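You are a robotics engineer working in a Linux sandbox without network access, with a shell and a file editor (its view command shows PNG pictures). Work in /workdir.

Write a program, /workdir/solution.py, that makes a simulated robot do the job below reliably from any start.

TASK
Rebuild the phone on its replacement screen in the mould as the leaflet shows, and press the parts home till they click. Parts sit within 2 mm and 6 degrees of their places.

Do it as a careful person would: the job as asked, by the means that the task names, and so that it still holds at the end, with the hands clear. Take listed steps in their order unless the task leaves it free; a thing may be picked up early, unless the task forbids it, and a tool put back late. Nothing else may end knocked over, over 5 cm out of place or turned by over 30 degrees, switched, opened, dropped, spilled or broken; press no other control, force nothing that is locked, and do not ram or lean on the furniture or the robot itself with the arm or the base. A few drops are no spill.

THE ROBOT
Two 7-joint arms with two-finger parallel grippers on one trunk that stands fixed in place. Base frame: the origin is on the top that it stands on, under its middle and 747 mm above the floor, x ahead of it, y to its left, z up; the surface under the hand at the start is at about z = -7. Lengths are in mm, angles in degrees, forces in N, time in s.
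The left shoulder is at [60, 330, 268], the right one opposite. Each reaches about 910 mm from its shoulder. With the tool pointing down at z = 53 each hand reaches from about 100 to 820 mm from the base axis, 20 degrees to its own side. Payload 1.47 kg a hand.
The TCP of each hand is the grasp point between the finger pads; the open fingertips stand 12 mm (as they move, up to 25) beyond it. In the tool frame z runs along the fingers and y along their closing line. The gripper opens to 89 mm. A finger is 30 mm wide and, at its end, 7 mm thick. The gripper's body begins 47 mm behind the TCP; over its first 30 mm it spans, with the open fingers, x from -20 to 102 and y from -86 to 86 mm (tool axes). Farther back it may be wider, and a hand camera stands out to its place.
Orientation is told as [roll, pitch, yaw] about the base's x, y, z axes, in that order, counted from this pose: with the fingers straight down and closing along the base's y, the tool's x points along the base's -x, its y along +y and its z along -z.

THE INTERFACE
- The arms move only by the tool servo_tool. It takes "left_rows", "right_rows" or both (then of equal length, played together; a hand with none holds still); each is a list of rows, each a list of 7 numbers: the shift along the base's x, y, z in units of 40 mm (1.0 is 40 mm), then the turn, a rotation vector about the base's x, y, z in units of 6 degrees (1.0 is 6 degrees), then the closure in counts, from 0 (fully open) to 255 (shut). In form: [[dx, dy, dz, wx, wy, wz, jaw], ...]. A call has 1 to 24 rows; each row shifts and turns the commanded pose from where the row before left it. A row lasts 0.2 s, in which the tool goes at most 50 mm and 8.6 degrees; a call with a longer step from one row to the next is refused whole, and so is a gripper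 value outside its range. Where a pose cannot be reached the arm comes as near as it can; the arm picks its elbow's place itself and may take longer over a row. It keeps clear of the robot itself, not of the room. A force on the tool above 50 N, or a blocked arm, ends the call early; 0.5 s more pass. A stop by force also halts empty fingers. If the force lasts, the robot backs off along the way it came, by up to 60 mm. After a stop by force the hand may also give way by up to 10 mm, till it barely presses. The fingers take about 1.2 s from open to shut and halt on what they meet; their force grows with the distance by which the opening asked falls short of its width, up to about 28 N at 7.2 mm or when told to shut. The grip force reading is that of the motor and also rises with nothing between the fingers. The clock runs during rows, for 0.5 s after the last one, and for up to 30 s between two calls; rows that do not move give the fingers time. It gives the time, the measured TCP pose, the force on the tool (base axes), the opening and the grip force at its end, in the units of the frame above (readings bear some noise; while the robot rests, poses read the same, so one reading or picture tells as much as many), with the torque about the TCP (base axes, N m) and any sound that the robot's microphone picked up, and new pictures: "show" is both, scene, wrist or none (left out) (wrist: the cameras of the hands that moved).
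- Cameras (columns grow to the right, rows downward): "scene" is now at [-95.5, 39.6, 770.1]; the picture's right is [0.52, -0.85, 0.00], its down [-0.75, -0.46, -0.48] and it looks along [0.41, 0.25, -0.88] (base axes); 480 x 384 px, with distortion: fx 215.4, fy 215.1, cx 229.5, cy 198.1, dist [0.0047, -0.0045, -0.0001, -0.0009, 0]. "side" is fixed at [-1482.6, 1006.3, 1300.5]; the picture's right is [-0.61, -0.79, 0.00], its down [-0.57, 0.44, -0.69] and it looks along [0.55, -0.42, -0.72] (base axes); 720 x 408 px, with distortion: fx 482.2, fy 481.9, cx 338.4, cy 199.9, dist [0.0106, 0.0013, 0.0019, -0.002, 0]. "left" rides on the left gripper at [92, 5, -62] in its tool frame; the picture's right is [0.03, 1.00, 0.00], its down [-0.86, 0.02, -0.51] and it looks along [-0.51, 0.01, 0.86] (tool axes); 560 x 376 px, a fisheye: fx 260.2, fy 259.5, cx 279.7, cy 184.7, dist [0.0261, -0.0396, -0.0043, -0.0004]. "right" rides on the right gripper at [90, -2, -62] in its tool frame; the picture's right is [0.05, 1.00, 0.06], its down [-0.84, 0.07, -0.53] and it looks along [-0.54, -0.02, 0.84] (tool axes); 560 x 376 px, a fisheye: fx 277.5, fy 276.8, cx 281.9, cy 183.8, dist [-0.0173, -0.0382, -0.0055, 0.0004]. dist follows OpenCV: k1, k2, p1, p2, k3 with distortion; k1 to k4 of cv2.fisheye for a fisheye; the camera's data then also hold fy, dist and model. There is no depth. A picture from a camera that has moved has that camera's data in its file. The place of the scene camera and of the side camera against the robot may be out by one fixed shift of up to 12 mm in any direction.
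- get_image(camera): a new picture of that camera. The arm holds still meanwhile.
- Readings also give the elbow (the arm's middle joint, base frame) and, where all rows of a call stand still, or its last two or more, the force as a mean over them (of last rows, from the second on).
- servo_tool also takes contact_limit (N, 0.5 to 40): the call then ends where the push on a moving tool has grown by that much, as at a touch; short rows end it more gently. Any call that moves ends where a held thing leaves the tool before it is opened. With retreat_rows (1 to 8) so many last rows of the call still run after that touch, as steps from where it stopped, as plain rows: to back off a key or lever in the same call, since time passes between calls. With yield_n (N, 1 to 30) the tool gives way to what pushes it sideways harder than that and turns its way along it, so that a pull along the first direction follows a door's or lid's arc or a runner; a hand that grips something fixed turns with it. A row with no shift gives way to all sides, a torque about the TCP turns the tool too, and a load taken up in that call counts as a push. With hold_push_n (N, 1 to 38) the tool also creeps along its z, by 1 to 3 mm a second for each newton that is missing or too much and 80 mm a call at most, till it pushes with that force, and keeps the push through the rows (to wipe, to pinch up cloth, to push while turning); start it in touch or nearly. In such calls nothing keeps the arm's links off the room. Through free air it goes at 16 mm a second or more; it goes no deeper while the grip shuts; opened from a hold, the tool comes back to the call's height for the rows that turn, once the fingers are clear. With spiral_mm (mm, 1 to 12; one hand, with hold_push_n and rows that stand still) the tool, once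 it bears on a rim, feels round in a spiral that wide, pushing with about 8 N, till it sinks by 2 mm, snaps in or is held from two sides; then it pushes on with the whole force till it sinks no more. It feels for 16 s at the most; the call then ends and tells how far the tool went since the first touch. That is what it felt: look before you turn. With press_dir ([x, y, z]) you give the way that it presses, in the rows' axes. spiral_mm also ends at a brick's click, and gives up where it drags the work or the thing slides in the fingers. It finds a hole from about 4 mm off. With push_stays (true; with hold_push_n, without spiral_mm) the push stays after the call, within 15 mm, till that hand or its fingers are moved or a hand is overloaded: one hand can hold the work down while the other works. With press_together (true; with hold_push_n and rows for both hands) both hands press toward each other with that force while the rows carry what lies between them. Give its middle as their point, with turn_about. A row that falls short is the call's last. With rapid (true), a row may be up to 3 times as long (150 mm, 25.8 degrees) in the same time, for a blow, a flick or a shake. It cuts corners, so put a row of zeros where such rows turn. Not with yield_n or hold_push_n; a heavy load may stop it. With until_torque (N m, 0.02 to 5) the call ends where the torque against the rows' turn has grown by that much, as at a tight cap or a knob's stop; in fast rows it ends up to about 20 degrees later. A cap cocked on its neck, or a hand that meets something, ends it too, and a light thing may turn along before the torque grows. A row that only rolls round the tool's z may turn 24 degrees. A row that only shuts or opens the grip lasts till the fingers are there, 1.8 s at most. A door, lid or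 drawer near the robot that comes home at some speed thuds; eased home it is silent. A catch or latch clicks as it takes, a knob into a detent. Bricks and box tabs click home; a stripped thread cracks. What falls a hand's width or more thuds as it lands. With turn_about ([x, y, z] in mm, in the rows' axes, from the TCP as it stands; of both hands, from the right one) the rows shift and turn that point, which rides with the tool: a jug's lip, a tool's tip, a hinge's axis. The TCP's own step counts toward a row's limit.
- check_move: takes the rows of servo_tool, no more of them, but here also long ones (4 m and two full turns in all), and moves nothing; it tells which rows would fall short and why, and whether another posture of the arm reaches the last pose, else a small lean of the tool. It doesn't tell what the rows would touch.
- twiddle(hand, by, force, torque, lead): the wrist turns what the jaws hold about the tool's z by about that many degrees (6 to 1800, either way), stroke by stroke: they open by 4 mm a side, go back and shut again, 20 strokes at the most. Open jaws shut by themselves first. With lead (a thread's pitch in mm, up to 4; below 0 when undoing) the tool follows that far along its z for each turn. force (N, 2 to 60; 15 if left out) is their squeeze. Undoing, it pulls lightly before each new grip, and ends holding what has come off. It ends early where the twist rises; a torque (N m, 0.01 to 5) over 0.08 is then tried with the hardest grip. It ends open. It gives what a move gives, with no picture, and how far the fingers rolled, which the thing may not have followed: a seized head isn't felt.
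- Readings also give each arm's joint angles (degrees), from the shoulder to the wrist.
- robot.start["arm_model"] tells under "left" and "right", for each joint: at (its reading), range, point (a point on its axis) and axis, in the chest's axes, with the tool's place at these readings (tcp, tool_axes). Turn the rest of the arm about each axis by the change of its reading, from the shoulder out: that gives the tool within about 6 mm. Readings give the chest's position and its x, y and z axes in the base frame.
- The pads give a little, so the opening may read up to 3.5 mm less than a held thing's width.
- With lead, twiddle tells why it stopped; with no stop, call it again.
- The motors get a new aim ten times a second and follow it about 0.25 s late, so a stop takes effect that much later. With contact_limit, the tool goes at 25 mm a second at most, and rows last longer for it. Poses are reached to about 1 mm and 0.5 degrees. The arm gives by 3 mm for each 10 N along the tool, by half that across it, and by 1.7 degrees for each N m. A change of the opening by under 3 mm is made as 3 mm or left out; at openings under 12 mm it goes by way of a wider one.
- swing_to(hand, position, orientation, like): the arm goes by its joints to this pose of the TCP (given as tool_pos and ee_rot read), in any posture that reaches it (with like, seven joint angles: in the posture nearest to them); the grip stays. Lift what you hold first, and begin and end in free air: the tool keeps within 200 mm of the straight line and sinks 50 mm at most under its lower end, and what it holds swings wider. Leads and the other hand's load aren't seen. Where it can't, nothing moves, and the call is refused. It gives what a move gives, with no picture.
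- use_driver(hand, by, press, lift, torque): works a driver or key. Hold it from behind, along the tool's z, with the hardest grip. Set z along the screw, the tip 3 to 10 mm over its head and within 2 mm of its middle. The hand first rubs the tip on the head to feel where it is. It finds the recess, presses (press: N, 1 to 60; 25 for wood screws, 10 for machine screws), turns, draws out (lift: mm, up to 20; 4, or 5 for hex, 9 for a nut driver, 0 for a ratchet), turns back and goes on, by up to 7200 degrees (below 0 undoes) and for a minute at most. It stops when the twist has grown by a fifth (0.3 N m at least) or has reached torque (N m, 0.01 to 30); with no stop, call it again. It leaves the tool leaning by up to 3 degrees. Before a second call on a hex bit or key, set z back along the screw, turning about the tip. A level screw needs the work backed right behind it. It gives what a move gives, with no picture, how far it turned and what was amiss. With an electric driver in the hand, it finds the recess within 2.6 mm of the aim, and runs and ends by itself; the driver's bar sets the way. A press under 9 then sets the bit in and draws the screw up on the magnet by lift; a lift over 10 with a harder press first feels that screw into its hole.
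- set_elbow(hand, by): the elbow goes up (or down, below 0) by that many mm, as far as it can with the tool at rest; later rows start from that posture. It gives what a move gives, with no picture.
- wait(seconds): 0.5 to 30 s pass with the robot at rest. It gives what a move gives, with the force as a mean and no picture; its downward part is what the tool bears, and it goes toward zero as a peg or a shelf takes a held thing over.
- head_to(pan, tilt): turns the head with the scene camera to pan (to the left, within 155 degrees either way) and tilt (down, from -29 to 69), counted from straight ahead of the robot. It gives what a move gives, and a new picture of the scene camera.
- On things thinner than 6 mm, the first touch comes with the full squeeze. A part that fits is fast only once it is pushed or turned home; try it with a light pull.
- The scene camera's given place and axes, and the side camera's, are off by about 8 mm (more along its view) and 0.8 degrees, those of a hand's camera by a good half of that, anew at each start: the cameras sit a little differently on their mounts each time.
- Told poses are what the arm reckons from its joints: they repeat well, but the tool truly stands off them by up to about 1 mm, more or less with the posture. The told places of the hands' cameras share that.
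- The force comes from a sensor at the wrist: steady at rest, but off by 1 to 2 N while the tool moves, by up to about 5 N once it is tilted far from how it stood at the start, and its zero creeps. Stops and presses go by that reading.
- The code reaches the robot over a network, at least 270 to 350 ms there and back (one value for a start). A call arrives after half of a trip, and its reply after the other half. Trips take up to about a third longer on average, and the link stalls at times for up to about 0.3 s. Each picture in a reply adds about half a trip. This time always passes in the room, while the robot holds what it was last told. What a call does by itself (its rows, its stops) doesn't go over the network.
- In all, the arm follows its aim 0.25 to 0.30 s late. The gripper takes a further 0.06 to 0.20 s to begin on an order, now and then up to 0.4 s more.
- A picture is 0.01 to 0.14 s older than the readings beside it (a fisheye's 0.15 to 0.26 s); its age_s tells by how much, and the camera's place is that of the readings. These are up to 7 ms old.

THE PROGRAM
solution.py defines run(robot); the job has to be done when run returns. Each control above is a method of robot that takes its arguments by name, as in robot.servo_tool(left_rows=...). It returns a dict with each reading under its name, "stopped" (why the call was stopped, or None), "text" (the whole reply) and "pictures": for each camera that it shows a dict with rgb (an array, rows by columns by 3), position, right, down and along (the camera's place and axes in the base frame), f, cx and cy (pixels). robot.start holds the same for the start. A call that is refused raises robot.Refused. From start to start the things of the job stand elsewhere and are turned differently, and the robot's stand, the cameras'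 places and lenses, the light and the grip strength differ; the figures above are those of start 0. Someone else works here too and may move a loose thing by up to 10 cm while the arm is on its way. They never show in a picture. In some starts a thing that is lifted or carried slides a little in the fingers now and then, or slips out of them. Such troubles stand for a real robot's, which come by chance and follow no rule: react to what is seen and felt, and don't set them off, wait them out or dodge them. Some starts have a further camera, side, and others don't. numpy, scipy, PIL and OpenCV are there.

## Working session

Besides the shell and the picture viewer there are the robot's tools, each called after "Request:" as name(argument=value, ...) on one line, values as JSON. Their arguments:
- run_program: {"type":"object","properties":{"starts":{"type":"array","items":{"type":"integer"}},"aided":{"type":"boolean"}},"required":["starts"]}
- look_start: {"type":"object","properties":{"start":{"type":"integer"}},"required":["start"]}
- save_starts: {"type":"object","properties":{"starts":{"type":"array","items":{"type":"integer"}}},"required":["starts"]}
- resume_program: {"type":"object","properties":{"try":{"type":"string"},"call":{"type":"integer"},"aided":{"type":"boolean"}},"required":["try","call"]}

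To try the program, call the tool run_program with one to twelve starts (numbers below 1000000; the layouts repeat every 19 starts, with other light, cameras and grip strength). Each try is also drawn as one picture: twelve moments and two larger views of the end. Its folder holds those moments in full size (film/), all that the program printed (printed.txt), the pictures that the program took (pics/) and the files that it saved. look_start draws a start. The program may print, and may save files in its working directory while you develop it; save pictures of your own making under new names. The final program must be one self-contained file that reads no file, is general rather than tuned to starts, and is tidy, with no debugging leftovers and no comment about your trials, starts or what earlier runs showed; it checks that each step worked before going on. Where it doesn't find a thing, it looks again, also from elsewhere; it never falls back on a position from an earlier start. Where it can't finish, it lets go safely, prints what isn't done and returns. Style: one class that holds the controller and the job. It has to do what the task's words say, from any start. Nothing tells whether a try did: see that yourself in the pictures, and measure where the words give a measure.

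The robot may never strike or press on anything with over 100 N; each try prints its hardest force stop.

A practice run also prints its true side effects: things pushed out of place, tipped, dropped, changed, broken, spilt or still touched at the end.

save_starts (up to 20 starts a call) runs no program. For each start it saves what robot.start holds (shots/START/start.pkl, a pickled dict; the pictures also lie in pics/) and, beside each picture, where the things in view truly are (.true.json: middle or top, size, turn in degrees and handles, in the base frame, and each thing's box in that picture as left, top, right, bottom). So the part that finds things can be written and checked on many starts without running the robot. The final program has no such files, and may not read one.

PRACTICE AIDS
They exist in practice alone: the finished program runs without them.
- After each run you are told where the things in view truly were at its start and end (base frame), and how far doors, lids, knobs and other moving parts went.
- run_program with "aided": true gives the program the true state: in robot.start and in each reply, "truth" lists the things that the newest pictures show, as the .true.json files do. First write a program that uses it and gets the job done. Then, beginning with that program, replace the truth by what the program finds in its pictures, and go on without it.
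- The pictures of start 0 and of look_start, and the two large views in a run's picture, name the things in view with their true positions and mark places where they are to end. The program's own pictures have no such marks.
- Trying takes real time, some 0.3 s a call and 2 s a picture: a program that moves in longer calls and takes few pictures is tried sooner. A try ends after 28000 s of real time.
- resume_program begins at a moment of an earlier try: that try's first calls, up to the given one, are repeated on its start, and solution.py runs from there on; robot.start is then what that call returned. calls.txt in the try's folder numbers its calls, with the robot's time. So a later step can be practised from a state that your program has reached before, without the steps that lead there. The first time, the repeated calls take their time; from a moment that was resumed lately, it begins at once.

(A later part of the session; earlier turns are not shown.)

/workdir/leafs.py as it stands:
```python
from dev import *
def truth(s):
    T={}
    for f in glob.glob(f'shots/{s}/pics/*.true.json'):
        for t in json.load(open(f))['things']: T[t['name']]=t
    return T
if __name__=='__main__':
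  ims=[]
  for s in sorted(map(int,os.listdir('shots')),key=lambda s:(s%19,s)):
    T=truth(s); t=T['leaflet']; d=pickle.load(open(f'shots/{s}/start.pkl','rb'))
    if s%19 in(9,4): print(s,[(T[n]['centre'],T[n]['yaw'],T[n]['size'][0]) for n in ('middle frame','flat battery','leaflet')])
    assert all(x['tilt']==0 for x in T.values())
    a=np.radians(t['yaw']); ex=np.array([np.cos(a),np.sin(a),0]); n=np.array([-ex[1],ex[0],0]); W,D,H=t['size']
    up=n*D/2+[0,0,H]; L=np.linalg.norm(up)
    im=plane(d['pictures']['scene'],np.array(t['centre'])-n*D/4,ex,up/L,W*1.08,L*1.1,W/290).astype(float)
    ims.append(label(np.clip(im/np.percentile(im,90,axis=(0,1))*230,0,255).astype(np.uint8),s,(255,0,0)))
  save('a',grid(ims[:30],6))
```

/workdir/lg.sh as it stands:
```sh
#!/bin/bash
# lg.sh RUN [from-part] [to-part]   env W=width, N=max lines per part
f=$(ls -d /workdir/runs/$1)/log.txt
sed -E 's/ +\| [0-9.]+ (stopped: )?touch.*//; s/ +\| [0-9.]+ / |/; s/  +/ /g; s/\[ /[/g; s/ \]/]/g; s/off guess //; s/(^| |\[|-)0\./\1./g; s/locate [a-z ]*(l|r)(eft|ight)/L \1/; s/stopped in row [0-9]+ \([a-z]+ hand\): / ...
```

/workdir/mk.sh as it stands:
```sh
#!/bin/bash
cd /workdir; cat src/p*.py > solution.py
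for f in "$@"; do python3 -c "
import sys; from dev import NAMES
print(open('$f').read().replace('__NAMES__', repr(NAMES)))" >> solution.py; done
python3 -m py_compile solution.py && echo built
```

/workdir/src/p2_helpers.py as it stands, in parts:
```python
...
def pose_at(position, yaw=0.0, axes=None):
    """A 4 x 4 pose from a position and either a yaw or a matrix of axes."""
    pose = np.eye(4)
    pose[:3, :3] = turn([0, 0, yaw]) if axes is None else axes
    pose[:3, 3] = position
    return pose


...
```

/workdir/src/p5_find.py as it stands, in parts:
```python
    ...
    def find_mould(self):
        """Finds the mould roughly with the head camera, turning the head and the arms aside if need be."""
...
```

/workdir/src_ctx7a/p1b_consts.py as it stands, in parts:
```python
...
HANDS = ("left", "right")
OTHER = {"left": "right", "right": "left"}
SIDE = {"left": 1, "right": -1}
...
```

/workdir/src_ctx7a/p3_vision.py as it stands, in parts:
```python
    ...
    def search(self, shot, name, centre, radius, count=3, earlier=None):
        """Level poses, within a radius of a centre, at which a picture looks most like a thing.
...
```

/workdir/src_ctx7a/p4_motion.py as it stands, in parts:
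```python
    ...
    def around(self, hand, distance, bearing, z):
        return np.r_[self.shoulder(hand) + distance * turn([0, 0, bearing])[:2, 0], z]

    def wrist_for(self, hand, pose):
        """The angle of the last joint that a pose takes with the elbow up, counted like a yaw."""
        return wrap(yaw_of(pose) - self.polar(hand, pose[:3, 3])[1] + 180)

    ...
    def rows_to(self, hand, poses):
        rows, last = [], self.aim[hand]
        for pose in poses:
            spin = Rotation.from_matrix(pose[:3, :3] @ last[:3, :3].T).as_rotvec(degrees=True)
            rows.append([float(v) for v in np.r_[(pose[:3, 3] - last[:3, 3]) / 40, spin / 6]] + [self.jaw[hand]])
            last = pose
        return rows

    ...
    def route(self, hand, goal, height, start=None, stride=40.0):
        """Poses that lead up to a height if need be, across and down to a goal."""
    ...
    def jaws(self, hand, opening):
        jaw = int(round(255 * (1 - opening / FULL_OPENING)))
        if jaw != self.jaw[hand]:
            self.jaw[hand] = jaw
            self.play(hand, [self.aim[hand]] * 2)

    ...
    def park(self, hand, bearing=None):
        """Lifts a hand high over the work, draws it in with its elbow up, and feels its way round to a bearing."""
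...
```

Request:
run_program(starts=[58,61,62,64,65,67,68,69,71,74], aided=true)

```text
start 58: the program ran to its end; ended at 1432 s after 488 calls; force stops 0; side effects: none; picture: runs/042_start58/film.png
truly, at the start (base frame, mm): replacement screen middle [155.0, 113.0, 8.0], turned 47.0 degrees; small earpiece middle [358.0, -386.0, 7.0], turned -53.0 degrees; coin motor middle [387.0, -443.0, 8.0], turned -78.0 degrees; middle frame middle [197.0, 28.0, 9.0], turned 29.0 degrees; green main board middle [426.0, -315.0, 7.0], turned -48.0 degrees; square camera middle [476.0, -417.0, 8.0], turned -56.0 degrees; blue socket board middle [297.0, -265.0, 7.0], turned -62.0 degrees; black loudspeaker middle [328.0, -322.0, 7.0], turned 113.0 degrees; flat battery middle [385.0, -226.0, 8.0], turned 135.0 degrees; steel shield middle [449.0, -370.0, 7.0], turned 107.0 degrees; blue rear cover middle [102.0, 182.0, 6.0], turned -153.0 degrees; leaflet middle [519.0, -27.0, 117.0], turned -49.0 degrees; component rest middle [382.0, -332.0, -1.0], turned -63.0 degrees; shell rest middle [150.0, 109.0, -1.0], turned -58.0 degrees
truly, at the end (base frame, mm): replacement screen middle [259.0, -86.0, 13.0], turned -50.0 degrees; middle frame middle [259.0, -86.0, 16.0], turned -50.0 degrees; green main board middle [284.0, -116.0, 17.0], turned -49.0 degrees; blue socket board middle [233.0, -47.0, 17.0], turned -50.0 degrees; black loudspeaker middle [233.0, -47.0, 20.0], turned -50.0 degrees; flat battery middle [254.0, -81.0, 18.0], turned -50.0 degrees; steel shield middle [280.0, -111.0, 19.0], turned -50.0 degrees; blue rear cover middle [259.0, -86.0, 20.0], turned -49.0 degrees
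END 1431.5 11

start 61: the program ran to its end; ended at 9544 s after 2846 calls; force stops 3, the hardest at 50 N; side effects: none; picture: runs/042_start61/film.png
truly, at the start (base frame, mm): replacement screen middle [232.0, 170.0, 10.0], turned -33.0 degrees; small earpiece middle [253.0, -349.0, 11.0], turned -68.0 degrees; coin motor middle [357.0, -380.0, 12.0], turned -81.0 degrees; middle frame middle [281.0, 247.0, 11.0], turned 148.0 degrees; green main board middle [321.0, -297.0, 11.0], turned -79.0 degrees; square camera middle [275.0, -398.0, 12.0], turned -78.0 degrees; blue socket board middle [226.0, -289.0, 11.0], turned -89.0 degrees; black loudspeaker middle [209.0, -240.0, 11.0], turned 90.0 degrees; flat battery middle [286.0, -211.0, 12.0], turned -72.0 degrees; steel shield middle [334.0, -332.0, 11.0], turned -68.0 degrees; blue rear cover middle [325.0, 328.0, 8.0], turned 157.0 degrees; leaflet middle [560.0, 37.0, 124.0], turned -87.0 degrees; component rest middle [280.0, -303.0, 3.0], turned -68.0 degrees; battery carton middle [550.0, 370.0, 95.0], turned -87.0 degrees; battery carton middle [550.0, 380.0, 55.0], turned -93.0 degrees; battery carton middle [550.0, 370.0, 15.0], turned -86.0 degrees
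truly, at the end (base frame, mm): replacement screen middle [255.0, -54.0, 23.0], turned -84.0 degrees; middle frame middle [255.0, -53.0, 26.0], turned -85.0 degrees; green main board middle [151.0, -20.0, -3.0], turned 95.0 degrees; square camera middle [275.0, -103.0, 32.0], turned 93.0 degrees; black loudspeaker middle [257.0, 22.0, 18.0], turned 94.0 degrees; flat battery middle [252.0, -17.0, 27.0], turned -90.0 degrees; steel shield middle [254.0, -59.0, 28.0], turned -92.0 degrees; blue rear cover middle [251.0, -29.0, 31.0], turned -84.0 degrees; battery carton middle [550.0, 370.0, 95.0], turned -87.0 degrees
s in the way of the main board.
Trying again: something is in the way of the main board.
Trying again: something is in the way of the main board.
Trying again: something is in the way of the main board.
Trying again: the fingers missed the main board.
Trying again: the fingers missed the main board.
Trying again: something is in the way of the main board.
Trying again: something is in the way of the main board.
Trying again: something is in the way of the main board.
!!!!! NOT SEATED main board
Trying again: the fingers missed the camera.
Trying again: the fingers missed the camera.
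Trying again: the fingers missed the camera.
Trying again: the fingers missed the camera.
Trying again: something is in the way of the camera.
!!!!! NOT SEATED camera
Trying again: something is in the way of the earpiece.
Trying again: the fingers missed the earpiece.
Trying again: something is in the way of the earpiece.
Trying again: the fingers missed the earpiece.
Trying again: something is in the way of the earpiece.
Trying again: the fingers missed the earpiece.
Trying again: something is in the way of the earpiece.
!!!!! NOT SEATED earpiece
Trying again: the fingers missed the loudspeaker.
Trying again: the fingers missed the loudspeaker.
Trying again: the fingers missed the loudspeaker.
Trying again: the fingers missed the loudspeaker.
!!!!! NOT SEATED loudspeaker
!!!!! NOT SEATED battery
Trying again: something is in the way of the shield.
Trying again: the fingers missed the shield.
Trying again: the fingers missed the shield.
Trying again: the fingers missed the shield.
Trying again: the fingers missed the shield.
!!!!! NOT SEATED shield
Trying again: the fingers missed the earpiece.
Trying again: the fingers missed the earpiece.
Trying again: something is in the way of the earpiece.
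Trying again: something is in the way of the earpiece.
Trying again: something is in the way of the earpiece.
Trying again: something is in the way of the earpiece.
Trying again: something is in the way of the earpiece.
Trying again: something is in the way of the earpiece.
Trying again: something is in the way of the earpiece.
!!!!! NOT SEATED earpiece
Trying again: the fingers missed the motor.
!!!!! NOT SEATED motor
Trying again: something is in the way of the cover.
Trying again: something is in the way of the cover.
Trying again: something is in the way of the cover.
Trying again: something is in the way of the cover.
Stopped: the cover was not found. Not done: cover.
END 9543.5 10

start 62: the program ran to its end; ended at 1832 s after 619 calls; force stops 1, the hardest at 58 N; side effects: none; picture: runs/042_start62/film.png
truly, at the start (base frame, mm): replacement screen middle [309.0, 432.0, 8.0], turned -177.0 degrees; small earpiece middle [162.0, -43.0, 9.0], turned -116.0 degrees; coin motor middle [138.0, -102.0, 9.0], turned -97.0 degrees; middle frame middle [318.0, 529.0, 9.0], turned 6.0 degrees; green main board middle [261.0, -50.0, 8.0], turned -112.0 degrees; square camera middle [224.0, -151.0, 10.0], turned 70.0 degrees; blue socket board middle [214.0, 83.0, 8.0], turned 59.0 degrees; black loudspeaker middle [187.0, 23.0, 9.0], turned -116.0 degrees; flat battery middle [298.0, 45.0, 9.0], turned 58.0 degrees; steel shield middle [243.0, -102.0, 8.0], turned -84.0 degrees; blue rear cover middle [315.0, 612.0, 6.0], turned -178.0 degrees; shell rest middle [315.0, 526.0, 0.0], turned -94.0 degrees; component rest middle [220.0, -26.0, 0.0], turned -112.0 degrees; leaflet middle [623.0, 277.0, 116.0], turned -93.0 degrees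; battery carton middle [659.0, 673.0, 86.0], turned -59.0 degrees; battery carton middle [655.0, 681.0, 49.0], turned -65.0 degrees
truly, at the end (base frame, mm): replacement screen middle [325.0, 266.0, 15.0], turned -93.0 degrees; middle frame middle [325.0, 266.0, 18.0], turned -93.0 degrees; green main board middle [323.0, 226.0, 19.0], turned -93.0 degrees; blue socket board middle [334.0, 312.0, 19.0], turned -95.0 degrees; black loudspeaker middle [334.0, 312.0, 21.0], turned -93.0 degrees; flat battery middle [326.0, 273.0, 20.0], turned -93.0 degrees; steel shield middle [323.0, 232.0, 21.0], turned -93.0 degrees; blue rear cover middle [325.0, 266.0, 22.0], turned -93.0 degrees
Trying again: the fingers missed the earpiece.
END 1832.2 11

start 64: the program ran to its end; ended at 2287 s after 767 calls; force stops 0; side effects: none; picture: runs/042_start64/film.png
truly, at the start (base frame, mm): replacement screen middle [253.0, 370.0, 12.0], turned 125.0 degrees; small earpiece middle [184.0, -139.0, 12.0], turned 99.0 degrees; coin motor middle [175.0, -200.0, 12.0], turned 56.0 degrees; middle frame middle [311.0, 461.0, 13.0], turned 118.0 degrees; green main board middle [275.0, -127.0, 12.0], turned -110.0 degrees; square camera middle [262.0, -221.0, 13.0], turned -98.0 degrees; blue socket board middle [194.0, -79.0, 11.0], turned -102.0 degrees; black loudspeaker middle [201.0, -11.0, 12.0], turned 88.0 degrees; flat battery middle [293.0, -32.0, 13.0], turned -101.0 degrees; steel shield middle [271.0, -167.0, 11.0], turned 97.0 degrees; blue rear cover middle [365.0, 539.0, 10.0], turned -31.0 degrees; battery carton middle [666.0, 498.0, 95.0], turned -117.0 degrees; leaflet middle [563.0, 182.0, 132.0], turned -110.0 degrees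; battery carton middle [670.0, 506.0, 55.0], turned -123.0 degrees; shell rest middle [312.0, 457.0, 3.0], turned -125.0 degrees; battery carton middle [666.0, 498.0, 15.0], turned -116.0 degrees
truly, at the end (base frame, mm): replacement screen middle [305.0, 160.0, 17.0], turned -96.0 degrees; middle frame middle [305.0, 160.0, 20.0], turned -96.0 degrees; green main board middle [301.0, 121.0, 21.0], turned -96.0 degrees; blue socket board middle [316.0, 205.0, 21.0], turned -100.0 degrees; black loudspeaker middle [316.0, 205.0, 24.0], turned -97.0 degrees; flat battery middle [306.0, 167.0, 22.0], turned -96.0 degrees; steel shield middle [332.0, -135.0, 2.0], turned 103.0 degrees; blue rear cover middle [305.0, 160.0, 24.0], turned -96.0 degrees
Trying again: the fingers missed the screen.
Trying again: the fingers missed the screen.
Trying again: the fingers missed the screen.
Trying again: the fingers missed the screen.
Trying again: the fingers missed the screen.
Trying again: the shield did not get to the mould.
Trying again: the fingers missed the shield.
Trying again: the fingers missed the shield.
Trying again: the fingers missed the shield.
Trying again: something is in the way of the shield.
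Trying again: the fingers missed the shield.
Trying again: something is in the way of the shield.
Trying again: the fingers missed the shield.
Trying again: something is in the way of the shield.
Trying again: the fingers missed the shield.
!!!!! NOT SEATED shield
END 2286.5 11

start 65: the program ran to its end; ended at 101 s after 38 calls; force stops 0; side effects: none; picture: runs/042_start65/film.png
truly, at the start (base frame, mm): replacement screen middle [223.0, 601.0, 16.0], turned -1.0 degrees; small earpiece middle [144.0, 4.0, 16.0], turned 74.0 degrees; coin motor middle [144.0, -55.0, 16.0], turned 76.0 degrees; middle frame middle [220.0, 517.0, 17.0], turned -23.0 degrees; green main board middle [236.0, 28.0, 15.0], turned -103.0 degrees; square camera middle [239.0, -63.0, 17.0], turned -77.0 degrees; blue socket board middle [143.0, 126.0, 15.0], turned -74.0 degrees; black loudspeaker middle [144.0, 62.0, 16.0], turned 81.0 degrees; flat battery middle [241.0, 113.0, 16.0], turned 114.0 degrees; steel shield middle [239.0, -16.0, 15.0], turned 100.0 degrees; blue rear cover middle [231.0, 686.0, 14.0], turned 179.0 degrees; leaflet middle [464.0, 172.0, 142.0], turned -100.0 degrees; shell rest middle [227.0, 603.0, 7.0], turned -93.0 degrees; component rest middle [190.0, 37.0, 7.0], turned -89.0 degrees
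truly, at the end (base frame, mm): replacement screen middle [223.0, 601.0, 16.0], turned -1.0 degrees; middle frame middle [220.0, 517.0, 17.0], turned -23.0 degrees; green main board middle [236.0, 28.0, 15.0], turned -103.0 degrees; blue socket board middle [143.0, 126.0, 15.0], turned -74.0 degrees; black loudspeaker middle [144.0, 62.0, 16.0], turned 81.0 degrees; flat battery middle [241.0, 113.0, 16.0], turned 114.0 degrees; steel shield middle [239.0, -16.0, 15.0], turned 100.0 degrees; blue rear cover middle [231.0, 686.0, 14.0], turned 179.0 degrees; leaflet middle [464.0, 172.0, 142.0], turned -100.0 degrees; component rest middle [190.0, 37.0, 7.0], turned -89.0 degrees; shell rest middle [227.0, 603.0, 7.0], turned -93.0 degrees
Stopped: the left hand does not get to its place. Not done: screen, frame, main board, camera, earpiece, socket board, motor, loudspeaker, battery, shield, cover.
END 100.4 0

start 67: the program ran to its end; ended at 1816 s after 613 calls; force stops 0; side effects: none; picture: runs/042_start67/film.png
truly, at the start (base frame, mm): replacement screen middle [220.0, 240.0, 14.0], turned -22.0 degrees; small earpiece middle [192.0, -340.0, 15.0], turned -108.0 degrees; coin motor middle [255.0, -438.0, 15.0], turned 72.0 degrees; middle frame middle [211.0, 145.0, 15.0], turned -11.0 degrees; green main board middle [289.0, -331.0, 14.0], turned 94.0 degrees; square camera middle [173.0, -400.0, 16.0], turned -102.0 degrees; blue socket board middle [214.0, -276.0, 14.0], turned -104.0 degrees; black loudspeaker middle [232.0, -215.0, 14.0], turned 63.0 degrees; flat battery middle [314.0, -249.0, 15.0], turned 62.0 degrees; steel shield middle [270.0, -391.0, 14.0], turned 71.0 degrees; blue rear cover middle [226.0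, 329.0, 12.0], turned 176.0 degrees; leaflet middle [506.0, -44.0, 139.0], turned -90.0 degrees; component rest middle [246.0, -321.0, 5.0], turned -108.0 degrees; battery carton middle [587.0, 363.0, 93.0], turned -82.0 degrees
truly, at the end (base frame, mm): replacement screen middle [279.0, -50.0, 20.0], turned -90.0 degrees; middle frame middle [279.0, -50.0, 23.0], turned -90.0 degrees; green main board middle [280.0, -90.0, 23.0], turned -90.0 degrees; blue socket board middle [285.0, -4.0, 23.0], turned -90.0 degrees; black loudspeaker middle [285.0, -4.0, 26.0], turned -90.0 degrees; flat battery middle [279.0, -44.0, 24.0], turned -90.0 degrees; steel shield middle [280.0, -84.0, 26.0], turned -89.0 degrees; blue rear cover middle [279.0, -50.0, 27.0], turned -89.0 degrees
Trying again: the fingers missed the motor.
Trying again: the fingers missed the motor.
Trying again: the fingers missed the motor.
Trying again: the right hand does not get to its place.
END 1815.6 11

start 68: the program ran to its end; ended at 89 s after 34 calls; force stops 0; side effects: none; picture: runs/042_start68/film.png
truly, at the start (base frame, mm): replacement screen middle [253.0, 457.0, 9.0], turned 7.0 degrees; middle frame middle [250.0, 540.0, 9.0], turned 2.0 degrees; green main board middle [225.0, 28.0, 8.0], turned -97.0 degrees; square camera middle [195.0, -68.0, 10.0], turned -106.0 degrees; blue socket board middle [161.0, 100.0, 8.0], turned 48.0 degrees; black loudspeaker middle [180.0, 157.0, 9.0], turned 94.0 degrees; flat battery middle [260.0, 117.0, 9.0], turned 65.0 degrees; steel shield middle [215.0, -17.0, 8.0], turned 59.0 degrees; blue rear cover middle [240.0, 636.0, 6.0], turned 8.0 degrees; leaflet middle [492.0, 313.0, 125.0], turned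 -85.0 degrees; shell rest middle [247.0, 542.0, 0.0], turned -84.0 degrees; component rest middle [190.0, 51.0, 0.0], turned -109.0 degrees
truly, at the end (base frame, mm): replacement screen middle [253.0, 457.0, 9.0], turned 7.0 degrees; middle frame middle [250.0, 540.0, 9.0], turned 2.0 degrees; green main board middle [225.0, 28.0, 8.0], turned -97.0 degrees; blue socket board middle [161.0, 100.0, 8.0], turned 48.0 degrees; black loudspeaker middle [180.0, 157.0, 9.0], turned 94.0 degrees; flat battery middle [260.0, 117.0, 9.0], turned 65.0 degrees; steel shield middle [215.0, -17.0, 8.0], turned 59.0 degrees; blue rear cover middle [240.0, 636.0, 6.0], turned 8.0 degrees; shell rest middle [247.0, 542.0, 0.0], turned -84.0 degrees; leaflet middle [492.0, 313.0, 125.0], turned -85.0 degrees; component rest middle [190.0, 51.0, 0.0], turned -109.0 degrees
Stopped: the left hand does not see the mould. Not done: screen, frame, main board, camera, earpiece, socket board, motor, loudspeaker, battery, shield, cover.
END 88.5 0

start 69: the program ran to its end; ended at 1398 s after 485 calls; force stops 0; side effects: none; picture: runs/042_start69/film.png
truly, at the start (base frame, mm): replacement screen middle [222.0, 268.0, 10.0], turned -164.0 degrees; small earpiece middle [203.0, -302.0, 11.0], turned 72.0 degrees; coin motor middle [272.0, -401.0, 11.0], turned 65.0 degrees; middle frame middle [221.0, 176.0, 10.0], turned -4.0 degrees; green main board middle [300.0, -304.0, 10.0], turned -104.0 degrees; square camera middle [183.0, -359.0, 12.0], turned 91.0 degrees; blue socket board middle [242.0, -182.0, 10.0], turned -110.0 degrees; black loudspeaker middle [221.0, -238.0, 11.0], turned 62.0 degrees; flat battery middle [322.0, -219.0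, 11.0], turned 95.0 degrees; steel shield middle [280.0, -348.0, 10.0], turned -117.0 degrees; blue rear cover middle [219.0, 371.0, 7.0], turned 6.0 degrees; component rest middle [257.0, -283.0, 2.0], turned -107.0 degrees; leaflet middle [572.0, -26.0, 117.0], turned -94.0 degrees; shell rest middle [223.0, 272.0, 1.0], turned -88.0 degrees
truly, at the end (base frame, mm): replacement screen middle [264.0, 39.0, 17.0], turned -88.0 degrees; middle frame middle [264.0, 39.0, 20.0], turned -88.0 degrees; green main board middle [265.0, -2.0, 21.0], turned -88.0 degrees; blue socket board middle [268.0, 87.0, 21.0], turned -88.0 degrees; black loudspeaker middle [268.0, 87.0, 23.0], turned -89.0 degrees; flat battery middle [264.0, 46.0, 22.0], turned -88.0 degrees; steel shield middle [265.0, 4.0, 23.0], turned -88.0 degrees; blue rear cover middle [264.0, 39.0, 24.0], turned -89.0 degrees
END 1397.7 11

start 71: the program ran to its end; ended at 1423 s after 476 calls; force stops 0; side effects: none; picture: runs/042_start71/film.png
truly, at the start (base frame, mm): replacement screen middle [343.0, 178.0, 10.0], turned 26.0 degrees; small earpiece middle [238.0, -388.0, 9.0], turned -103.0 degrees; coin motor middle [237.0, -453.0, 9.0], turned 105.0 degrees; middle frame middle [281.0, 247.0, 11.0], turned 36.0 degrees; green main board middle [334.0, -359.0, 9.0], turned -68.0 degrees; square camera middle [328.0, -469.0, 10.0], turned 101.0 degrees; blue socket board middle [242.0, -248.0, 9.0], turned 101.0 degrees; black loudspeaker middle [241.0, -321.0, 9.0], turned -80.0 degrees; flat battery middle [337.0, -262.0, 10.0], turned 102.0 degrees; steel shield middle [328.0, -412.0, 9.0], turned 67.0 degrees; blue rear cover middle [229.0, 319.0,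 8.0], turned 35.0 degrees; leaflet middle [522.0, -125.0, 119.0], turned -84.0 degrees; shell rest middle [283.0, 250.0, 1.0], turned -49.0 degrees
truly, at the end (base frame, mm): replacement screen middle [315.0, -64.0, 16.0], turned -85.0 degrees; small earpiece middle [320.0, -115.0, 20.0], turned -83.0 degrees; coin motor middle [292.0, -21.0, 20.0], turned 171.0 degrees; middle frame middle [315.0, -64.0, 19.0], turned -85.0 degrees; green main board middle [319.0, -104.0, 20.0], turned -86.0 degrees; square camera middle [336.0, -112.0, 21.0], turned -85.0 degrees; blue socket board middle [317.0, -18.0, 19.0], turned -85.0 degrees; black loudspeaker middle [317.0, -18.0, 22.0], turned -85.0 degrees; flat battery middle [315.0, -58.0, 21.0], turned -84.0 degrees; steel shield middle [318.0, -98.0, 22.0], turned -85.0 degrees; blue rear cover middle [315.0, -64.0, 23.0], turned -85.0 degrees; battery carton middle [580.0, 405.0, 93.0], turned -35.0 degrees
END 1422.4 11

start 74: the program ran to its end; ended at 1996 s after 676 calls; force stops 0; side effects: none; picture: runs/042_start74/film.png
truly, at the start (base frame, mm): replacement screen middle [289.0, 452.0, 11.0], turned -171.0 degrees; small earpiece middle [257.0, -69.0, 13.0], turned 84.0 degrees; coin motor middle [338.0, -149.0, 13.0], turned -90.0 degrees; middle frame middle [306.0, 540.0, 12.0], turned 2.0 degrees; green main board middle [344.0, -46.0, 12.0], turned -96.0 degrees; square camera middle [254.0, -131.0, 14.0], turned 98.0 degrees; blue socket board middle [258.0, 66.0, 12.0], turned -76.0 degrees; black loudspeaker middle [255.0, 0.0, 13.0], turned -125.0 degrees; flat battery middle [339.0, 49.0, 14.0], turned 102.0 degrees; steel shield middle [339.0, -97.0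, 12.0], turned 75.0 degrees; blue rear cover middle [319.0, 628.0, 9.0], turned 174.0 degrees; leaflet middle [548.0, 152.0, 123.0], turned -84.0 degrees; component rest middle [299.0, -35.0, 3.0], turned -92.0 degrees; shell rest middle [304.0, 540.0, 3.0], turned -101.0 degrees; battery carton middle [576.0, 652.0, 94.0], turned -74.0 degrees; battery carton middle [574.0, 661.0, 55.0], turned -80.0 degrees
truly, at the end (base frame, mm): replacement screen middle [267.0, 268.0, 19.0], turned -90.0 degrees; middle frame middle [267.0, 268.0, 22.0], turned -90.0 degrees; green main board middle [267.0, 227.0, 23.0], turned -90.0 degrees; flat battery middle [267.0, 275.0, 24.0], turned -90.0 degrees; steel shield middle [267.0, 234.0, 25.0], turned -90.0 degrees; blue rear cover middle [267.0, 268.0, 26.0], turned -90.0 degrees
Trying again: the fingers missed the camera.
Trying again: the fingers missed the earpiece.
Trying again: the fingers missed the earpiece.
END 1995.9 11
```

```bash
cd /workdir; sed -i '/NOT SEATED/d' src/p6_job.py; cat fin.py | head -20; for s in 58 62 67 69 71 74; do python3 fin.py 042_start$s | tr '\n' ' ' | cut -c1-600; echo; done; W=230 ./lg.sh 042_start65;  W=230 ./lg.sh 042_start68
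```

```text
# last true pose of each part against its seat (frame truth as origin)
from dev import *
for pat in sys.argv[1:]:
  for d in sorted(glob.glob(f'/workdir/runs/{pat}*')):
    R=pickle.load(open(d+'/records.pkl','rb')); T={}
    for r in R:
        for t in r['truth'] or []: T[t['name']]=t
    M=R[-1]['mould']; k=R[-1]['scale']; f=T.get('middle frame'); o=[]
    if not f: continue
    for n,tn in NAMES.items():
        if tn in T:
            t=T[tn]; p=S.carry(np.linalg.inv(M),t['centre'])-np.array(S.SEATS[n])*k; y=S.wrap(t['yaw']-f['yaw'],S.SYMMETRY.get(n,360))
            o.append('%s%s(%.0f,%.0f,%.0f,%.0f%s)'%('!' if np.hypot(*p[:2])>2.5 or abs(y)>5 or t['tilt']>3 else '',n[:4],p[0],p[1],t['foot_top_z'][0]-M[2,3]-S.SEATS[n][2]*k,y,',t%d'%t['tilt'] if t['tilt'] else ''))
    print(d.split('/')[-1],' '.join(o).replace('-0','0'))
042_start58 scre(0,0,-1,0) fram(0,0,0,0) main(-1,0,0,1) came(-1,-1,0,-1) earp(-1,0,0,1) sock(0,0,0,0) moto(1,1,0,0) loud(0,0,0,0) batt(-1,0,0,0) shie(-1,0,0,0) cove(0,0,0,1) 

042_start62 scre(0,0,0,0) fram(0,0,0,0) main(0,1,1,0) came(0,1,1,4) earp(1,1,1,0) sock(1,1,1,-2) moto(1,0,1,0) loud(1,1,1,0) batt(0,1,1,0) shie(1,1,0,0) cove(0,0,1,0) 

042_start67 scre(0,0,0,0) fram(0,0,1,0) main(0,1,1,0) came(0,0,1,-3) earp(0,1,1,0) sock(0,1,1,0) moto(1,1,1,0) loud(0,1,0,0) batt(0,0,1,0) shie(0,1,1,1) cove(0,0,0,1) 

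042_start69 scre(0,0,1,0) fram(0,0,1,0) main(1,1,2,0) came(1,1,2,0) earp(0,1,1,0) sock(0,-1,2,0) moto(1,-1,1,0) loud(0,-1,2,-1) batt(0,1,2,0) shie(1,1,1,0) cove(0,0,2,-1) 

042_start71 scre(-1,0,1,0) fram(-1,0,1,0) main(0,1,0,-1) came(-1,1,0,0) earp(-1,1,0,2) sock(0,1,0,0) moto(0,1,0,0) loud(0,1,1,0) batt(0,1,0,1) shie(0,0,1,0) cove(-1,0,0,0) 

042_start74 scre(0,1,0,0) fram(0,1,1,0) main(0,1,0,0) came(0,1,0,1) earp(0,1,0,0) sock(1,1,0,0) moto(1,0,0,0) loud(1,1,1,0) batt(0,1,0,0) shie(0,1,1,0) cove(0,1,1,0) 

scene [202. 286. 15.] -91 .87
cal right [.53,.93,.92,.82] |right hand out of reach,approached as far as the arm can: row 19 (row 19: the arm would meet the other arm; short by 2.0 mm and 7.0 degrees)
[197.05 283.24 20.43] -92.03 [-3.13 -2.89 -4.19 -.48 -.33 -.15] .9666 .78
 |right hand out of reach,approached as far as the arm can: row 1 (row 1: the arm would meet the other arm; short by 19.0 mm and .0 degrees)
 |right hand out of reach,approached as far as the arm can: row 1 (row 1: the arm would meet the other arm; short by 37.0 mm and 1.0 degrees)
 |right hand out of reach,approached as far as the arm can: row 1 (row 1: the arm would meet the other arm; short by 38.0 mm and 1.0 degrees)
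 |left hand out of reach,approached as far as the arm can: row 9 (row 9: the arm would meet the other arm; short by 30.0 mm and 1.0 degrees)
 |left hand out of reach,approached as far as the arm can: row 1 (row 1: the arm would meet the other arm; short by 28.0 mm and 7.0 degrees)
 |left hand out of reach,approached as far as the arm can: row 1 (row 1: the arm would meet the other arm; short by 11.0 mm and 7.0 degrees)
 |left hand out of reach,approached as far as the arm can: row 2 (row 2: the arm would meet the other arm; short by 8.0 mm and 7.0 degrees)
 |left hand out of reach,approached as far as the arm can: row 1 (row 1: the arm would meet the other arm; short by 4.0 mm and 7.0 degrees)
 |left hand out of reach,approached as far as the arm can: row 1 (row 1: the arm would meet the other arm; short by 5.0 mm and 7.0 degrees)
cal left [.74,.73,.73,.7,.7,.7] |left hand out of reach,approached as far as the arm can: row 1 (row 1: the arm would meet the other arm; short by 35.0 mm and 5.0 degrees)
Stopped: the left hand does not get to its place. Not done: screen,frame,main board,camera,earpiece,socket board,motor,loudspeaker,battery,shield,cover.
END 100.4 0
scene [233. 319. 15.] -89 .92
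cal right [.94,.94,.95,.33,.84,.86] |right hand out of reach,approached as far as the arm can: row 19 (row 19: the arm would meet the other arm; short by 1.0 mm and 3.0 degrees)
[231.29 311.35 15.44] -89.28 [1.52 .04 .91 .27 -.09 -.05] 1.008 .77
 |right hand out of reach,approached as far as the arm can: row 1 (row 1: the arm would meet the other arm; short by 13.0 mm and .0 degrees)
 |right hand out of reach,approached as far as the arm can: row 1 (row 1: the arm would meet the other arm; short by 37.0 mm and 1.0 degrees)
 |right hand out of reach,approached as far as the arm can: row 1 (row 1: the arm would meet the other arm; short by 37.0 mm and 1.0 degrees)
 |left hand out of reach,approached as far as the arm can: row 9 (row 9: the arm would meet the other arm; short by 24.0 mm and 1.0 degrees)
 |left hand out of reach,approached as far as the arm can: row 1 (row 1: the arm would meet the other arm; short by 27.0 mm and 7.0 degrees)
 |left hand out of reach,approached as far as the arm can: row 1 (row 1: the arm would meet the other arm; short by 6.0 mm and 5.0 degrees)
 |left hand out of reach,approached as far as the arm can: row 2 (row 2: the arm would meet the other arm; short by 4.0 mm and 4.0 degrees)
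 |left hand out of reach,approached as far as the arm can: row 1 (row 1: the arm would meet the other arm; short by 5.0 mm and 7.0 degrees)
 |left hand out of reach,approached as far as the arm can: row 1 (row 1: the arm would meet the other arm; short by 5.0 mm and 7.0 degrees)
cal left [.66,.66,.66,.63,.62,.63] Stopped: the left hand does not see the mould. Not done: screen,frame,main board,camera,earpiece,socket board,motor,loudspeaker,battery,shield,cover.
END 88.5 0
```

```bash
cd /workdir && head -c 700 runs/042_start65/calls.txt; ls runs/042_start65; cat t6.py; cat kin.py | head -40
```

```text
1 2.1 s servo_tool
2 4.0 s servo_tool
3 6.7 s servo_tool
4 8.5 s servo_tool
5 17.2 s servo_tool
6 22.3 s servo_tool
7 25.5 s servo_tool
8 28.9 s servo_tool
9 32.6 s servo_tool
10 36.1 s servo_tool
11 39.4 s servo_tool
12 44.8 s servo_tool
13 49.5 s servo_tool
14 54.5 s servo_tool
15 55.9 s servo_tool
16 58.4 s servo_tool
17 60.3 s servo_tool
18 61.3 s servo_tool
19 62.4 s servo_tool
20 63.5 s servo_tool
21 66.1 s servo_tool
22 67.9 s servo_tool
23 69.2 s servo_tool
24 71.0 s servo_tool
25 72.2 s servo_tool
26 74.0 s servo_tool
27 75.5 s servo_tool
28 77.1 s servo_tool
29 78.5 s servo_tool
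30 80.1 s servo_tool
31 81.4 s servo_tool
32 83.0 s servo_tool
33 87.7 s servo_tool
34 88.8 s servo_toolcalls.txt
film
film.png
log.txt
pics
printed.txt
records.pkl
solution.py
from leafs import *
MM=pickle.load(open('moulds.pkl','rb'))
for s in map(int,sys.argv[1:]):
    T=truth(s); B=fake(s); B.mould={h:MM[s].copy() for h in S.HANDS}; B.scales={h:T['middle frame']['size'][0]/120 for h in S.HANDS}
    for h in S.HANDS: B.aim[h]=S.pose_at(B.around(h,300,0,470))
    B.places={k:S.pose_at([*T[n]['centre'][:2],MM[s][2,3]-7.2],T[n]['yaw']) for k,n in NAMES.items() if n in T}; B.stands=dict(B.places)
    o=[]; t=time.time()
    for n in S.ORDER:
        if n in B.places:
            h=B.hand_for(n); B.working=h; w=B.ways(h,n)
            if not w or any(w[0].note[k] for k in (0,4,5,7)): o.append('%s %s '%(n[:4],h[0])+('%.0f: g%d p%d r%d f%g t%d'%(w[0].cost,w[0].note[0],*w[0].note[4:]) if w else 'NONE'))
            B.places[n]=B.seat(h,n); B.fallen=lambda *a: False; h=B.hand_for(n); r=B.resting_poses(h,n,B.seat(h,n))[0]; del B.fallen
            if r.cost>1.5: o.append('[%s %s q%d c%.0f t%d]'%(n[:4],h[0],r.key[3],r.cost,S.tilt_of(r.pose)))
            del B.places[n]
        B.seated.append(n)
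    print(s,'%.0fs'%(time.time()-t),' | '.join(o).replace(' p0','').replace(' r0','').replace(' g0',''))
from dev import *
from scipy.optimize import least_squares
class Arm:
    def __init__(s,start,h):
        st=pickle.load(open(f'/workdir/shots/{start}/start.pkl','rb')); s.m={k:np.array(v,float) for k,v in st['arm_model'][h].items()}; s.c=np.array(st['chest position'])
        s.R0=Rot.from_euler('xyz',st[h+'_ee_rot'],degrees=True).as_matrix()
    def fk(s,q):
        T=np.eye(4); pts=[]
        for k in range(7):
            p=s.m['point'][k]; pts.append(S.carry(T,p)+s.c)
            T=T@S.pose_at(p,axes=S.turn(S.unit(s.m['axis'][k])*(q[k]-s.m['at'][k])))@S.pose_at(-p)
        return S.pose_at(s.c)@T@S.pose_at(s.m['tcp'],axes=s.R0),np.array(pts)
    def ik(s,P,q0,q5):
        f=lambda q: np.r_[S.between(P,s.fk(q)[0]),q[4]-q5]
        r=least_squares(f,q0); return r.x,r.cost
if __name__=='__main__':
    A=Arm(13,'left'); P,pts=A.fk([16.7,-43.3,23,181.1,23.9,42.3,103.1]); print(pp(P),pts-[60,330,0])
    for r in (200,175,145,115):
        q=np.array([0,-40,0,175,0,45,0.])
        for q5 in (10,25,40,55,70,85,100,120):
            q,c=A.ik(S.pose_at((60+r,330,35),180),q,q5); pts=A.fk(q)[1]-[60,330,0]; print(r,q.round(),round(c,3),'wrist r',np.hypot(*pts[5,:2]).round(),'elbow',pts[3].round())
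```

View /workdir/runs/042_start65/film.png

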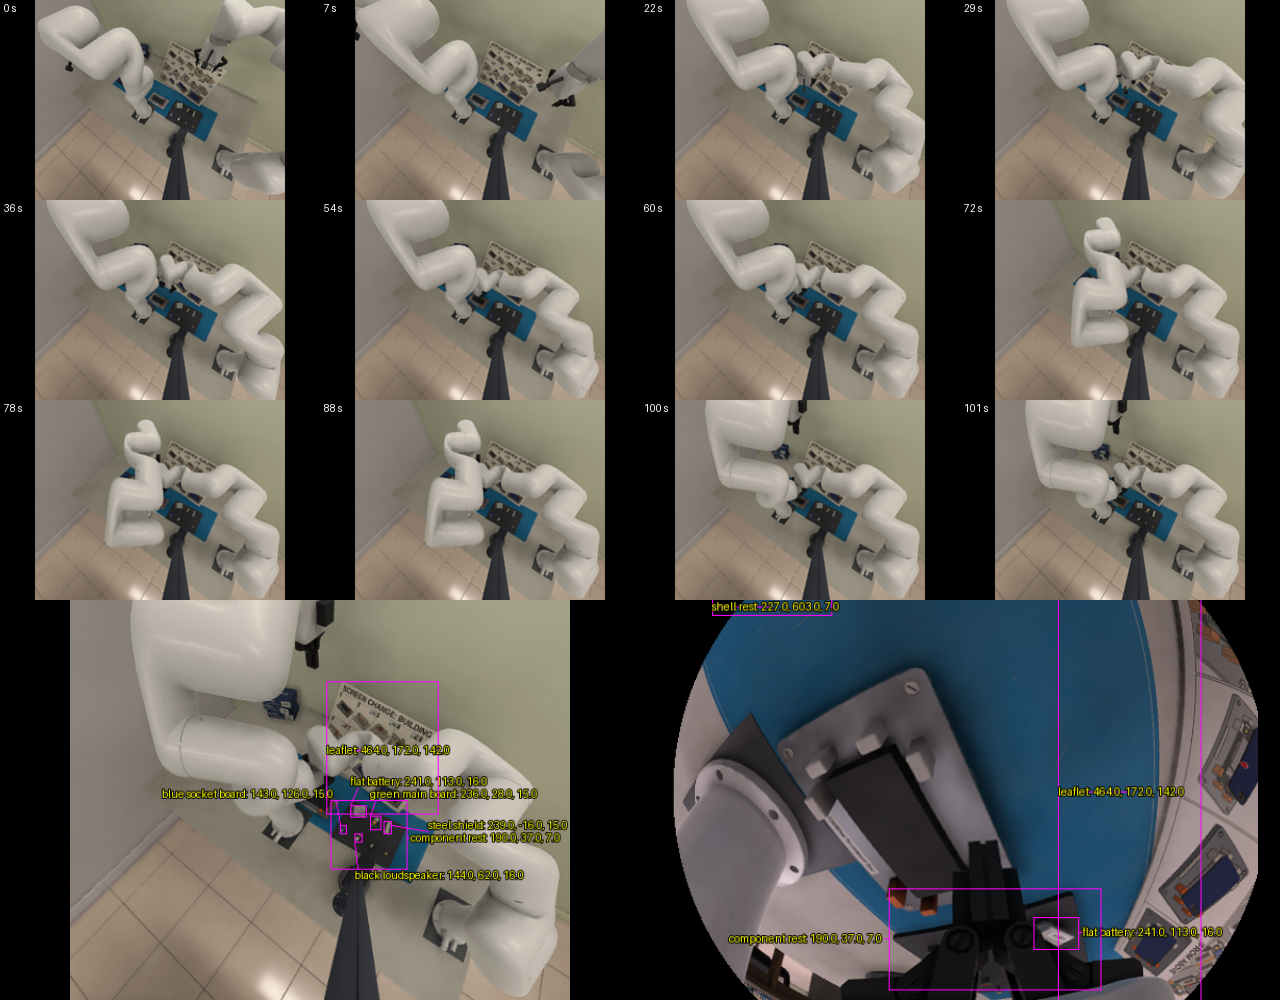

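```bash
cd /workdir && cat > e_clear.py <<'EOF'


class PhoneBuilder(PhoneBuilder):
    def build(self):
        import re
        for hand in HANDS:
            self.park(hand)
        self.find_mould()
        for hand, bearings, thetas in (("right", (50, 80, 110), (-70, -45, -20, 0, 20)), ("left", (-80,), (70, 45, 20, 0))):
            other = OTHER[hand]
            self.jaws(hand, 30)
            for B in bearings:
                self.park(other, B)
                self.park(hand, -SIDE[hand] * 20)
                for z in (40, 70, 130, 200):
                    o = []
                    for th in thetas:
                        for rel in (180, 90, -90):
                            P = lambda r, zz: pose_at(self.around(other, r, th, zz), th + rel)
                            if abs(self.wrist_for(hand, P(260, z))) > 165:
                                o.append("  ."); continue
                            there = self.route(hand, P(260, z), 0)
                            poses = there[::len(there) // 4 + 1][1:] + [P(260, z)]
                            rs = list(range(230, 139, -5))
                            t = self.robot.check_move(**{hand + "_rows": self.rows_to(hand, poses + [P(r, z) for r in rs])})["text"]
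                            m = re.search(r"\(row (\d+): (.*?);", t)
                            k = m and int(m.group(1)) - len(poses) - 1
                            o.append("---" if not m else ("far" if k < 0 else str(rs[k])) + ("" if "other arm" in m.group(2) else "?"))
                        o.append("|")
                    print("CL", hand, B, z, " ".join(o))
EOF
./mk.sh e_clear.py
```

```text
built
```

Request:
run_program(starts=[65], aided=true)

```text
start 65: the program ran to its end; ended at 160 s after 224 calls; force stops 0; side effects: none; picture: runs/043_start65/film.png
truly, at the start (base frame, mm): replacement screen middle [223.0, 601.0, 16.0], turned -1.0 degrees; small earpiece middle [144.0, 4.0, 16.0], turned 74.0 degrees; coin motor middle [144.0, -55.0, 16.0], turned 76.0 degrees; middle frame middle [220.0, 517.0, 17.0], turned -23.0 degrees; green main board middle [236.0, 28.0, 15.0], turned -103.0 degrees; square camera middle [239.0, -63.0, 17.0], turned -77.0 degrees; blue socket board middle [143.0, 126.0, 15.0], turned -74.0 degrees; black loudspeaker middle [144.0, 62.0, 16.0], turned 81.0 degrees; flat battery middle [241.0, 113.0, 16.0], turned 114.0 degrees; steel shield middle [239.0, -16.0, 15.0], turned 100.0 degrees; blue rear cover middle [231.0, 686.0, 14.0], turned 179.0 degrees; leaflet middle [464.0, 172.0, 142.0], turned -100.0 degrees; shell rest middle [227.0, 603.0, 7.0], turned -93.0 degrees; component rest middle [190.0, 37.0, 7.0], turned -89.0 degrees
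truly, at the end (base frame, mm): replacement screen middle [223.0, 601.0, 16.0], turned -1.0 degrees; middle frame middle [220.0, 517.0, 17.0], turned -23.0 degrees; green main board middle [236.0, 28.0, 15.0], turned -103.0 degrees; square camera middle [239.0, -63.0, 17.0], turned -77.0 degrees; blue socket board middle [143.0, 126.0, 15.0], turned -74.0 degrees; black loudspeaker middle [144.0, 62.0, 16.0], turned 81.0 degrees; flat battery middle [241.0, 113.0, 16.0], turned 114.0 degrees; steel shield middle [239.0, -16.0, 15.0], turned 100.0 degrees; blue rear cover middle [231.0, 686.0, 14.0], turned 179.0 degrees; leaflet middle [464.0, 172.0, 142.0], turned -100.0 degrees
```

```bash
cd /workdir && cut -c1-200 runs/043_start65/log.txt; W=170 N=26 ./lg.sh 042_start61 "" camera
```

```text
scene [202. 286.  15.] -91 0.87
CL right 50 40 165 165 165 | 170 170 170 | 175   . 175 | 180 190 175 | far? far? far? |
CL right 50 70 180 180 180 | 175 175 175 | 175   . 180 | 180 185 175 | far? far? far? |
CL right 50 130 180 180 180 | 175 175 185 | 185   . 190 | 180 175 175 | far? far? far? |
CL right 50 200 190 185 195 | 195 185 190 | 195   . 195 | far? far? far? | far? far? far? |
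CL right 80 40 155 155 155 | 160 165 160 | 175   . 175 | 180 185 180 | far? far? far? |
CL right 80 70 170 170 170 | 175 180 180 | 175   . 175 | 185 195 185 | far? far? far? |
CL right 80 130 170 170 175 | 180 180 180 | 185   . 190 | 185 180 185 | far? far? far? |
CL right 80 200 190 190 195 | 190 190 195 | 195   . 190 | far? far? far? | far? far? far? |
CL right 110 40 140 140 140 | 165 160 165 | 175   . 175 | 190 190 180 | far? far? far? |
CL right 110 70 155 155 155 | 180 180 180 | 175   . 175 | 190 190 190 | far? far? far? |
CL right 110 130 160 160 160 | 180 180 180 | 180   . 190 | 195 185 195 | far? far? far? |
CL right 110 200 185 190 190 | 190 185 195 | 195   . 190 | far? far? far? | far? far? far? |
CL left -80 40 165 165 165 | --- 140 140? | --- 145   . | --- 145 145? |
CL left -80 70 165 175 165 | --- --- --- | --- ---   . | --- --- --- |
CL left -80 130 185 175 175 | 150 140 145 | --- ---   . | --- --- --- |
CL left -80 200 185 190 190 | 150 150 155 | --- ---   . | far? far? far? |
scene [243. -31. 15.] -84 .94
cal left [.95,.92,.93,.91,.93,.9] [251.49 -29.41 17.11] -83.49 [-3.99 1.64 -3.25 -.47 -.45 -.] 1.0133 .84
cal right [.92,.9,.92,.92,.94,.91] [251.38 -29.1 17.13] -83.75 [-.91 3.81 7.48 -.41 .03 -.29] 1.0154 .84
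survey {'screen': (0.89,233,170,-30),'frame': (0.83,283,247,150),'main board': (0.91,322,-296,-75),'camera': (0.91,275,-398,0),'earpiece': (0.88,253,-349,107),'motor': (0
== screen 207.8
 L r [.87,.18] [.3 .2 -.2 . -. -2.6] z -7.42
 way right (0,0,0,0,0,0,.0,0) .0 risk .0 r 529 357
 ll .86 1.0 [.16 .04 -.] grip False [-. -.11 -.13] 57.9 58.0 [.2 -.8 .9] lifted 58.0 [-.1 -.1 -.6]
 held .78 .98 [.01 .1 .12 -. -. .09] put 0 True [-.08 -.1 4.99] fall .0
 L r [.84,.06] [.1 .1 -.8 . . .1] z .17
 offset [-.03 .03 .17 -. .01 -.08]
 touch ('right',0) 0 .0 .35 pressed [-3. -2. 9.] [-.23 -.04 .05] False
 L r [.84,.06] [-. .1 -.2 -. . -.] z .08
 offset [-.13 .08 .08 -. .01 -.13]
== frame 339.2
 L r [.88,.26] [1.7 -.2 -1.3 . . -1.9] z -8.36
 way right (0,0,0,0,0,0,.0,0) 1.1 risk .0 r 619 356
 ll .88 1.0 [.51 -.09 .01] grip False [.06 -.14 -.01] 57.9 58.0 [-.1 . -.4] lifted 58.0 [-.2 -.4 -.6]
 |the held thing left the tool
TA: the frame did not get to the mould.
 sighting 0 1.22 [255. -18. 23.] 
 L r [.89,.46] [-.5 -.1 . 1.6 2.9 -.1] z 5.69
 way right (2,0,0,0,0,0,.0,0) .4 risk .0 r 352 342
 ll .86 1.0 [-.07 .26 -.08] |the held thing left the tool
grip False [.55 -.02 -1.38] 57.9 58.8 [-.4 -.2 .] lifted 58.8 [-.2 .4 -1.]
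 held .52 .98 [1.28 .75 1.09 4.76 2.7 -.67] put 0 True [.39 .14 3.14] fall 6.7
 L r [.87,.47] [-.5 -.4 2.3 .4 -4.1 .3] z 5.51
 offset [-.45 -.38 3.38 .44 -4.06 .01]
 touch ('right',0) 0 .0 2.02 pressed [-1. -2. 38.] [-.2 .59 1.12] False
 L r [.81,.46] [.6 -.3 -. .5 -4. -.4] z 5.5
 offset [.18 -.78 3.37 .52 -4. -.4]
 touch ('right',0) 0 .0 -1.25 slid [.1 .8 .4] [-.5 .8 -.5 .6] [-1.1 -.1 4.6]
 L r [.86,.49] [-.1 . 2.2 .5 -4.1 -.1] z 5.42
 offset [-.19 .09 3.29 .53 -4.07 -.06]
 touch ('right',0) 0 .0 1.98 pressed [-2. -3. 39.] [.54 .46 .88] False
 L r [.88,.48] [.6 -.5 .1 .5 -4.1 -.1] z 5.57
 offset [.48 -.49 3.43 .52 -4.06 -.09]
 touch ('right',0) 0 .0 -1.33 slid [-.8 .9 .1] [-1. 1. -.5 -.1] [-1. -2. 5.7]
 L r [.87,.49] [-.5 .2 2.3 .5 -4.1 .] z 5.45
 offset [-.46 .21 3.32 .52 -4.06 .04]
== main board 941.1
 L r [.83,.22] [.5 -.9 -.5 -. . -4.5] z -7.7
 way right (0,0,0,0,0,0,5.7,0) 2.8 risk .0 r 263 337
 ll .81 1.0 [.39 .13 .26] grip False [.19 .64 .37] 51.8 52.0 [.5 .3 .5] lifted 52.0 [.2 .6 -.2]
 held .57 .94 [.95 -.13 .01 -. . .28] put 0 True [1.14 .05 4.25] fall 5.3
 L r [.73,.23,.73,-.04,.74,.02] [-.9 .3 5.9 -. -. -.2] z 10.05
 offset [-.77 .46 6.69 -. .01 -.1]
 touch ('right',2) 0 .0 7.41 TA: something is in the way of the main board.
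 L r [.72,.19,.72,.06,.72,-.05] [.3 .3 -.2 -. -. -.3] z 9.78
 offset [-.36 .26 6.42 -. .01 -.64]
 touch ('right',0) 0 .5 7.46 TA: something is in the way of the main board.
 L r [.74,.16,.74,-.06,.74,.0] [-.1 -.1 .1 -. -. .1] z 9.78
 offset [-.38 .1 6.42 -. .02 -.64]
 touch ('right',3) 0 1.3 7.7 TA: something is in the way of the main board.
 L l [.78,.28] [.2 .5 .5 -. -. .2] z 10.5
 offset [-.9 .71 7.14 . .01 -.23]
 touch ('left',0) 0 .0 .39 slid [-1.1 -.7 .2] [-.6 -.6 -.4 .] [.2 1.4 5.2]
 L l [.76,.13] [-.2 .3 6.1 -. -. -.1] z 10.35
 offset [-.36 .4 7. . .01 -.15]
 touch ('left',0) 0 .0 7.43 TA: something is in the way of the main board.
 L l [.77,.25] [.5 .1 .5 -. -. -.3] z 10.9
 offset [-.1 .49 7.54 . .02 -.52]
 touch ('left',2) 0 .0 7.55 TA: something is in the way of the main board.
 L l [.77,.25] [-. .7 -.3 -. -. .2] z 10.61
 offset [-.22 1.18 7.25 . .02 -.31]
 touch ('left',1) 0 1.0 .64 slid [. 2.4 .3] [-.7 2.1 . .] [.3 .2 4.6]
```

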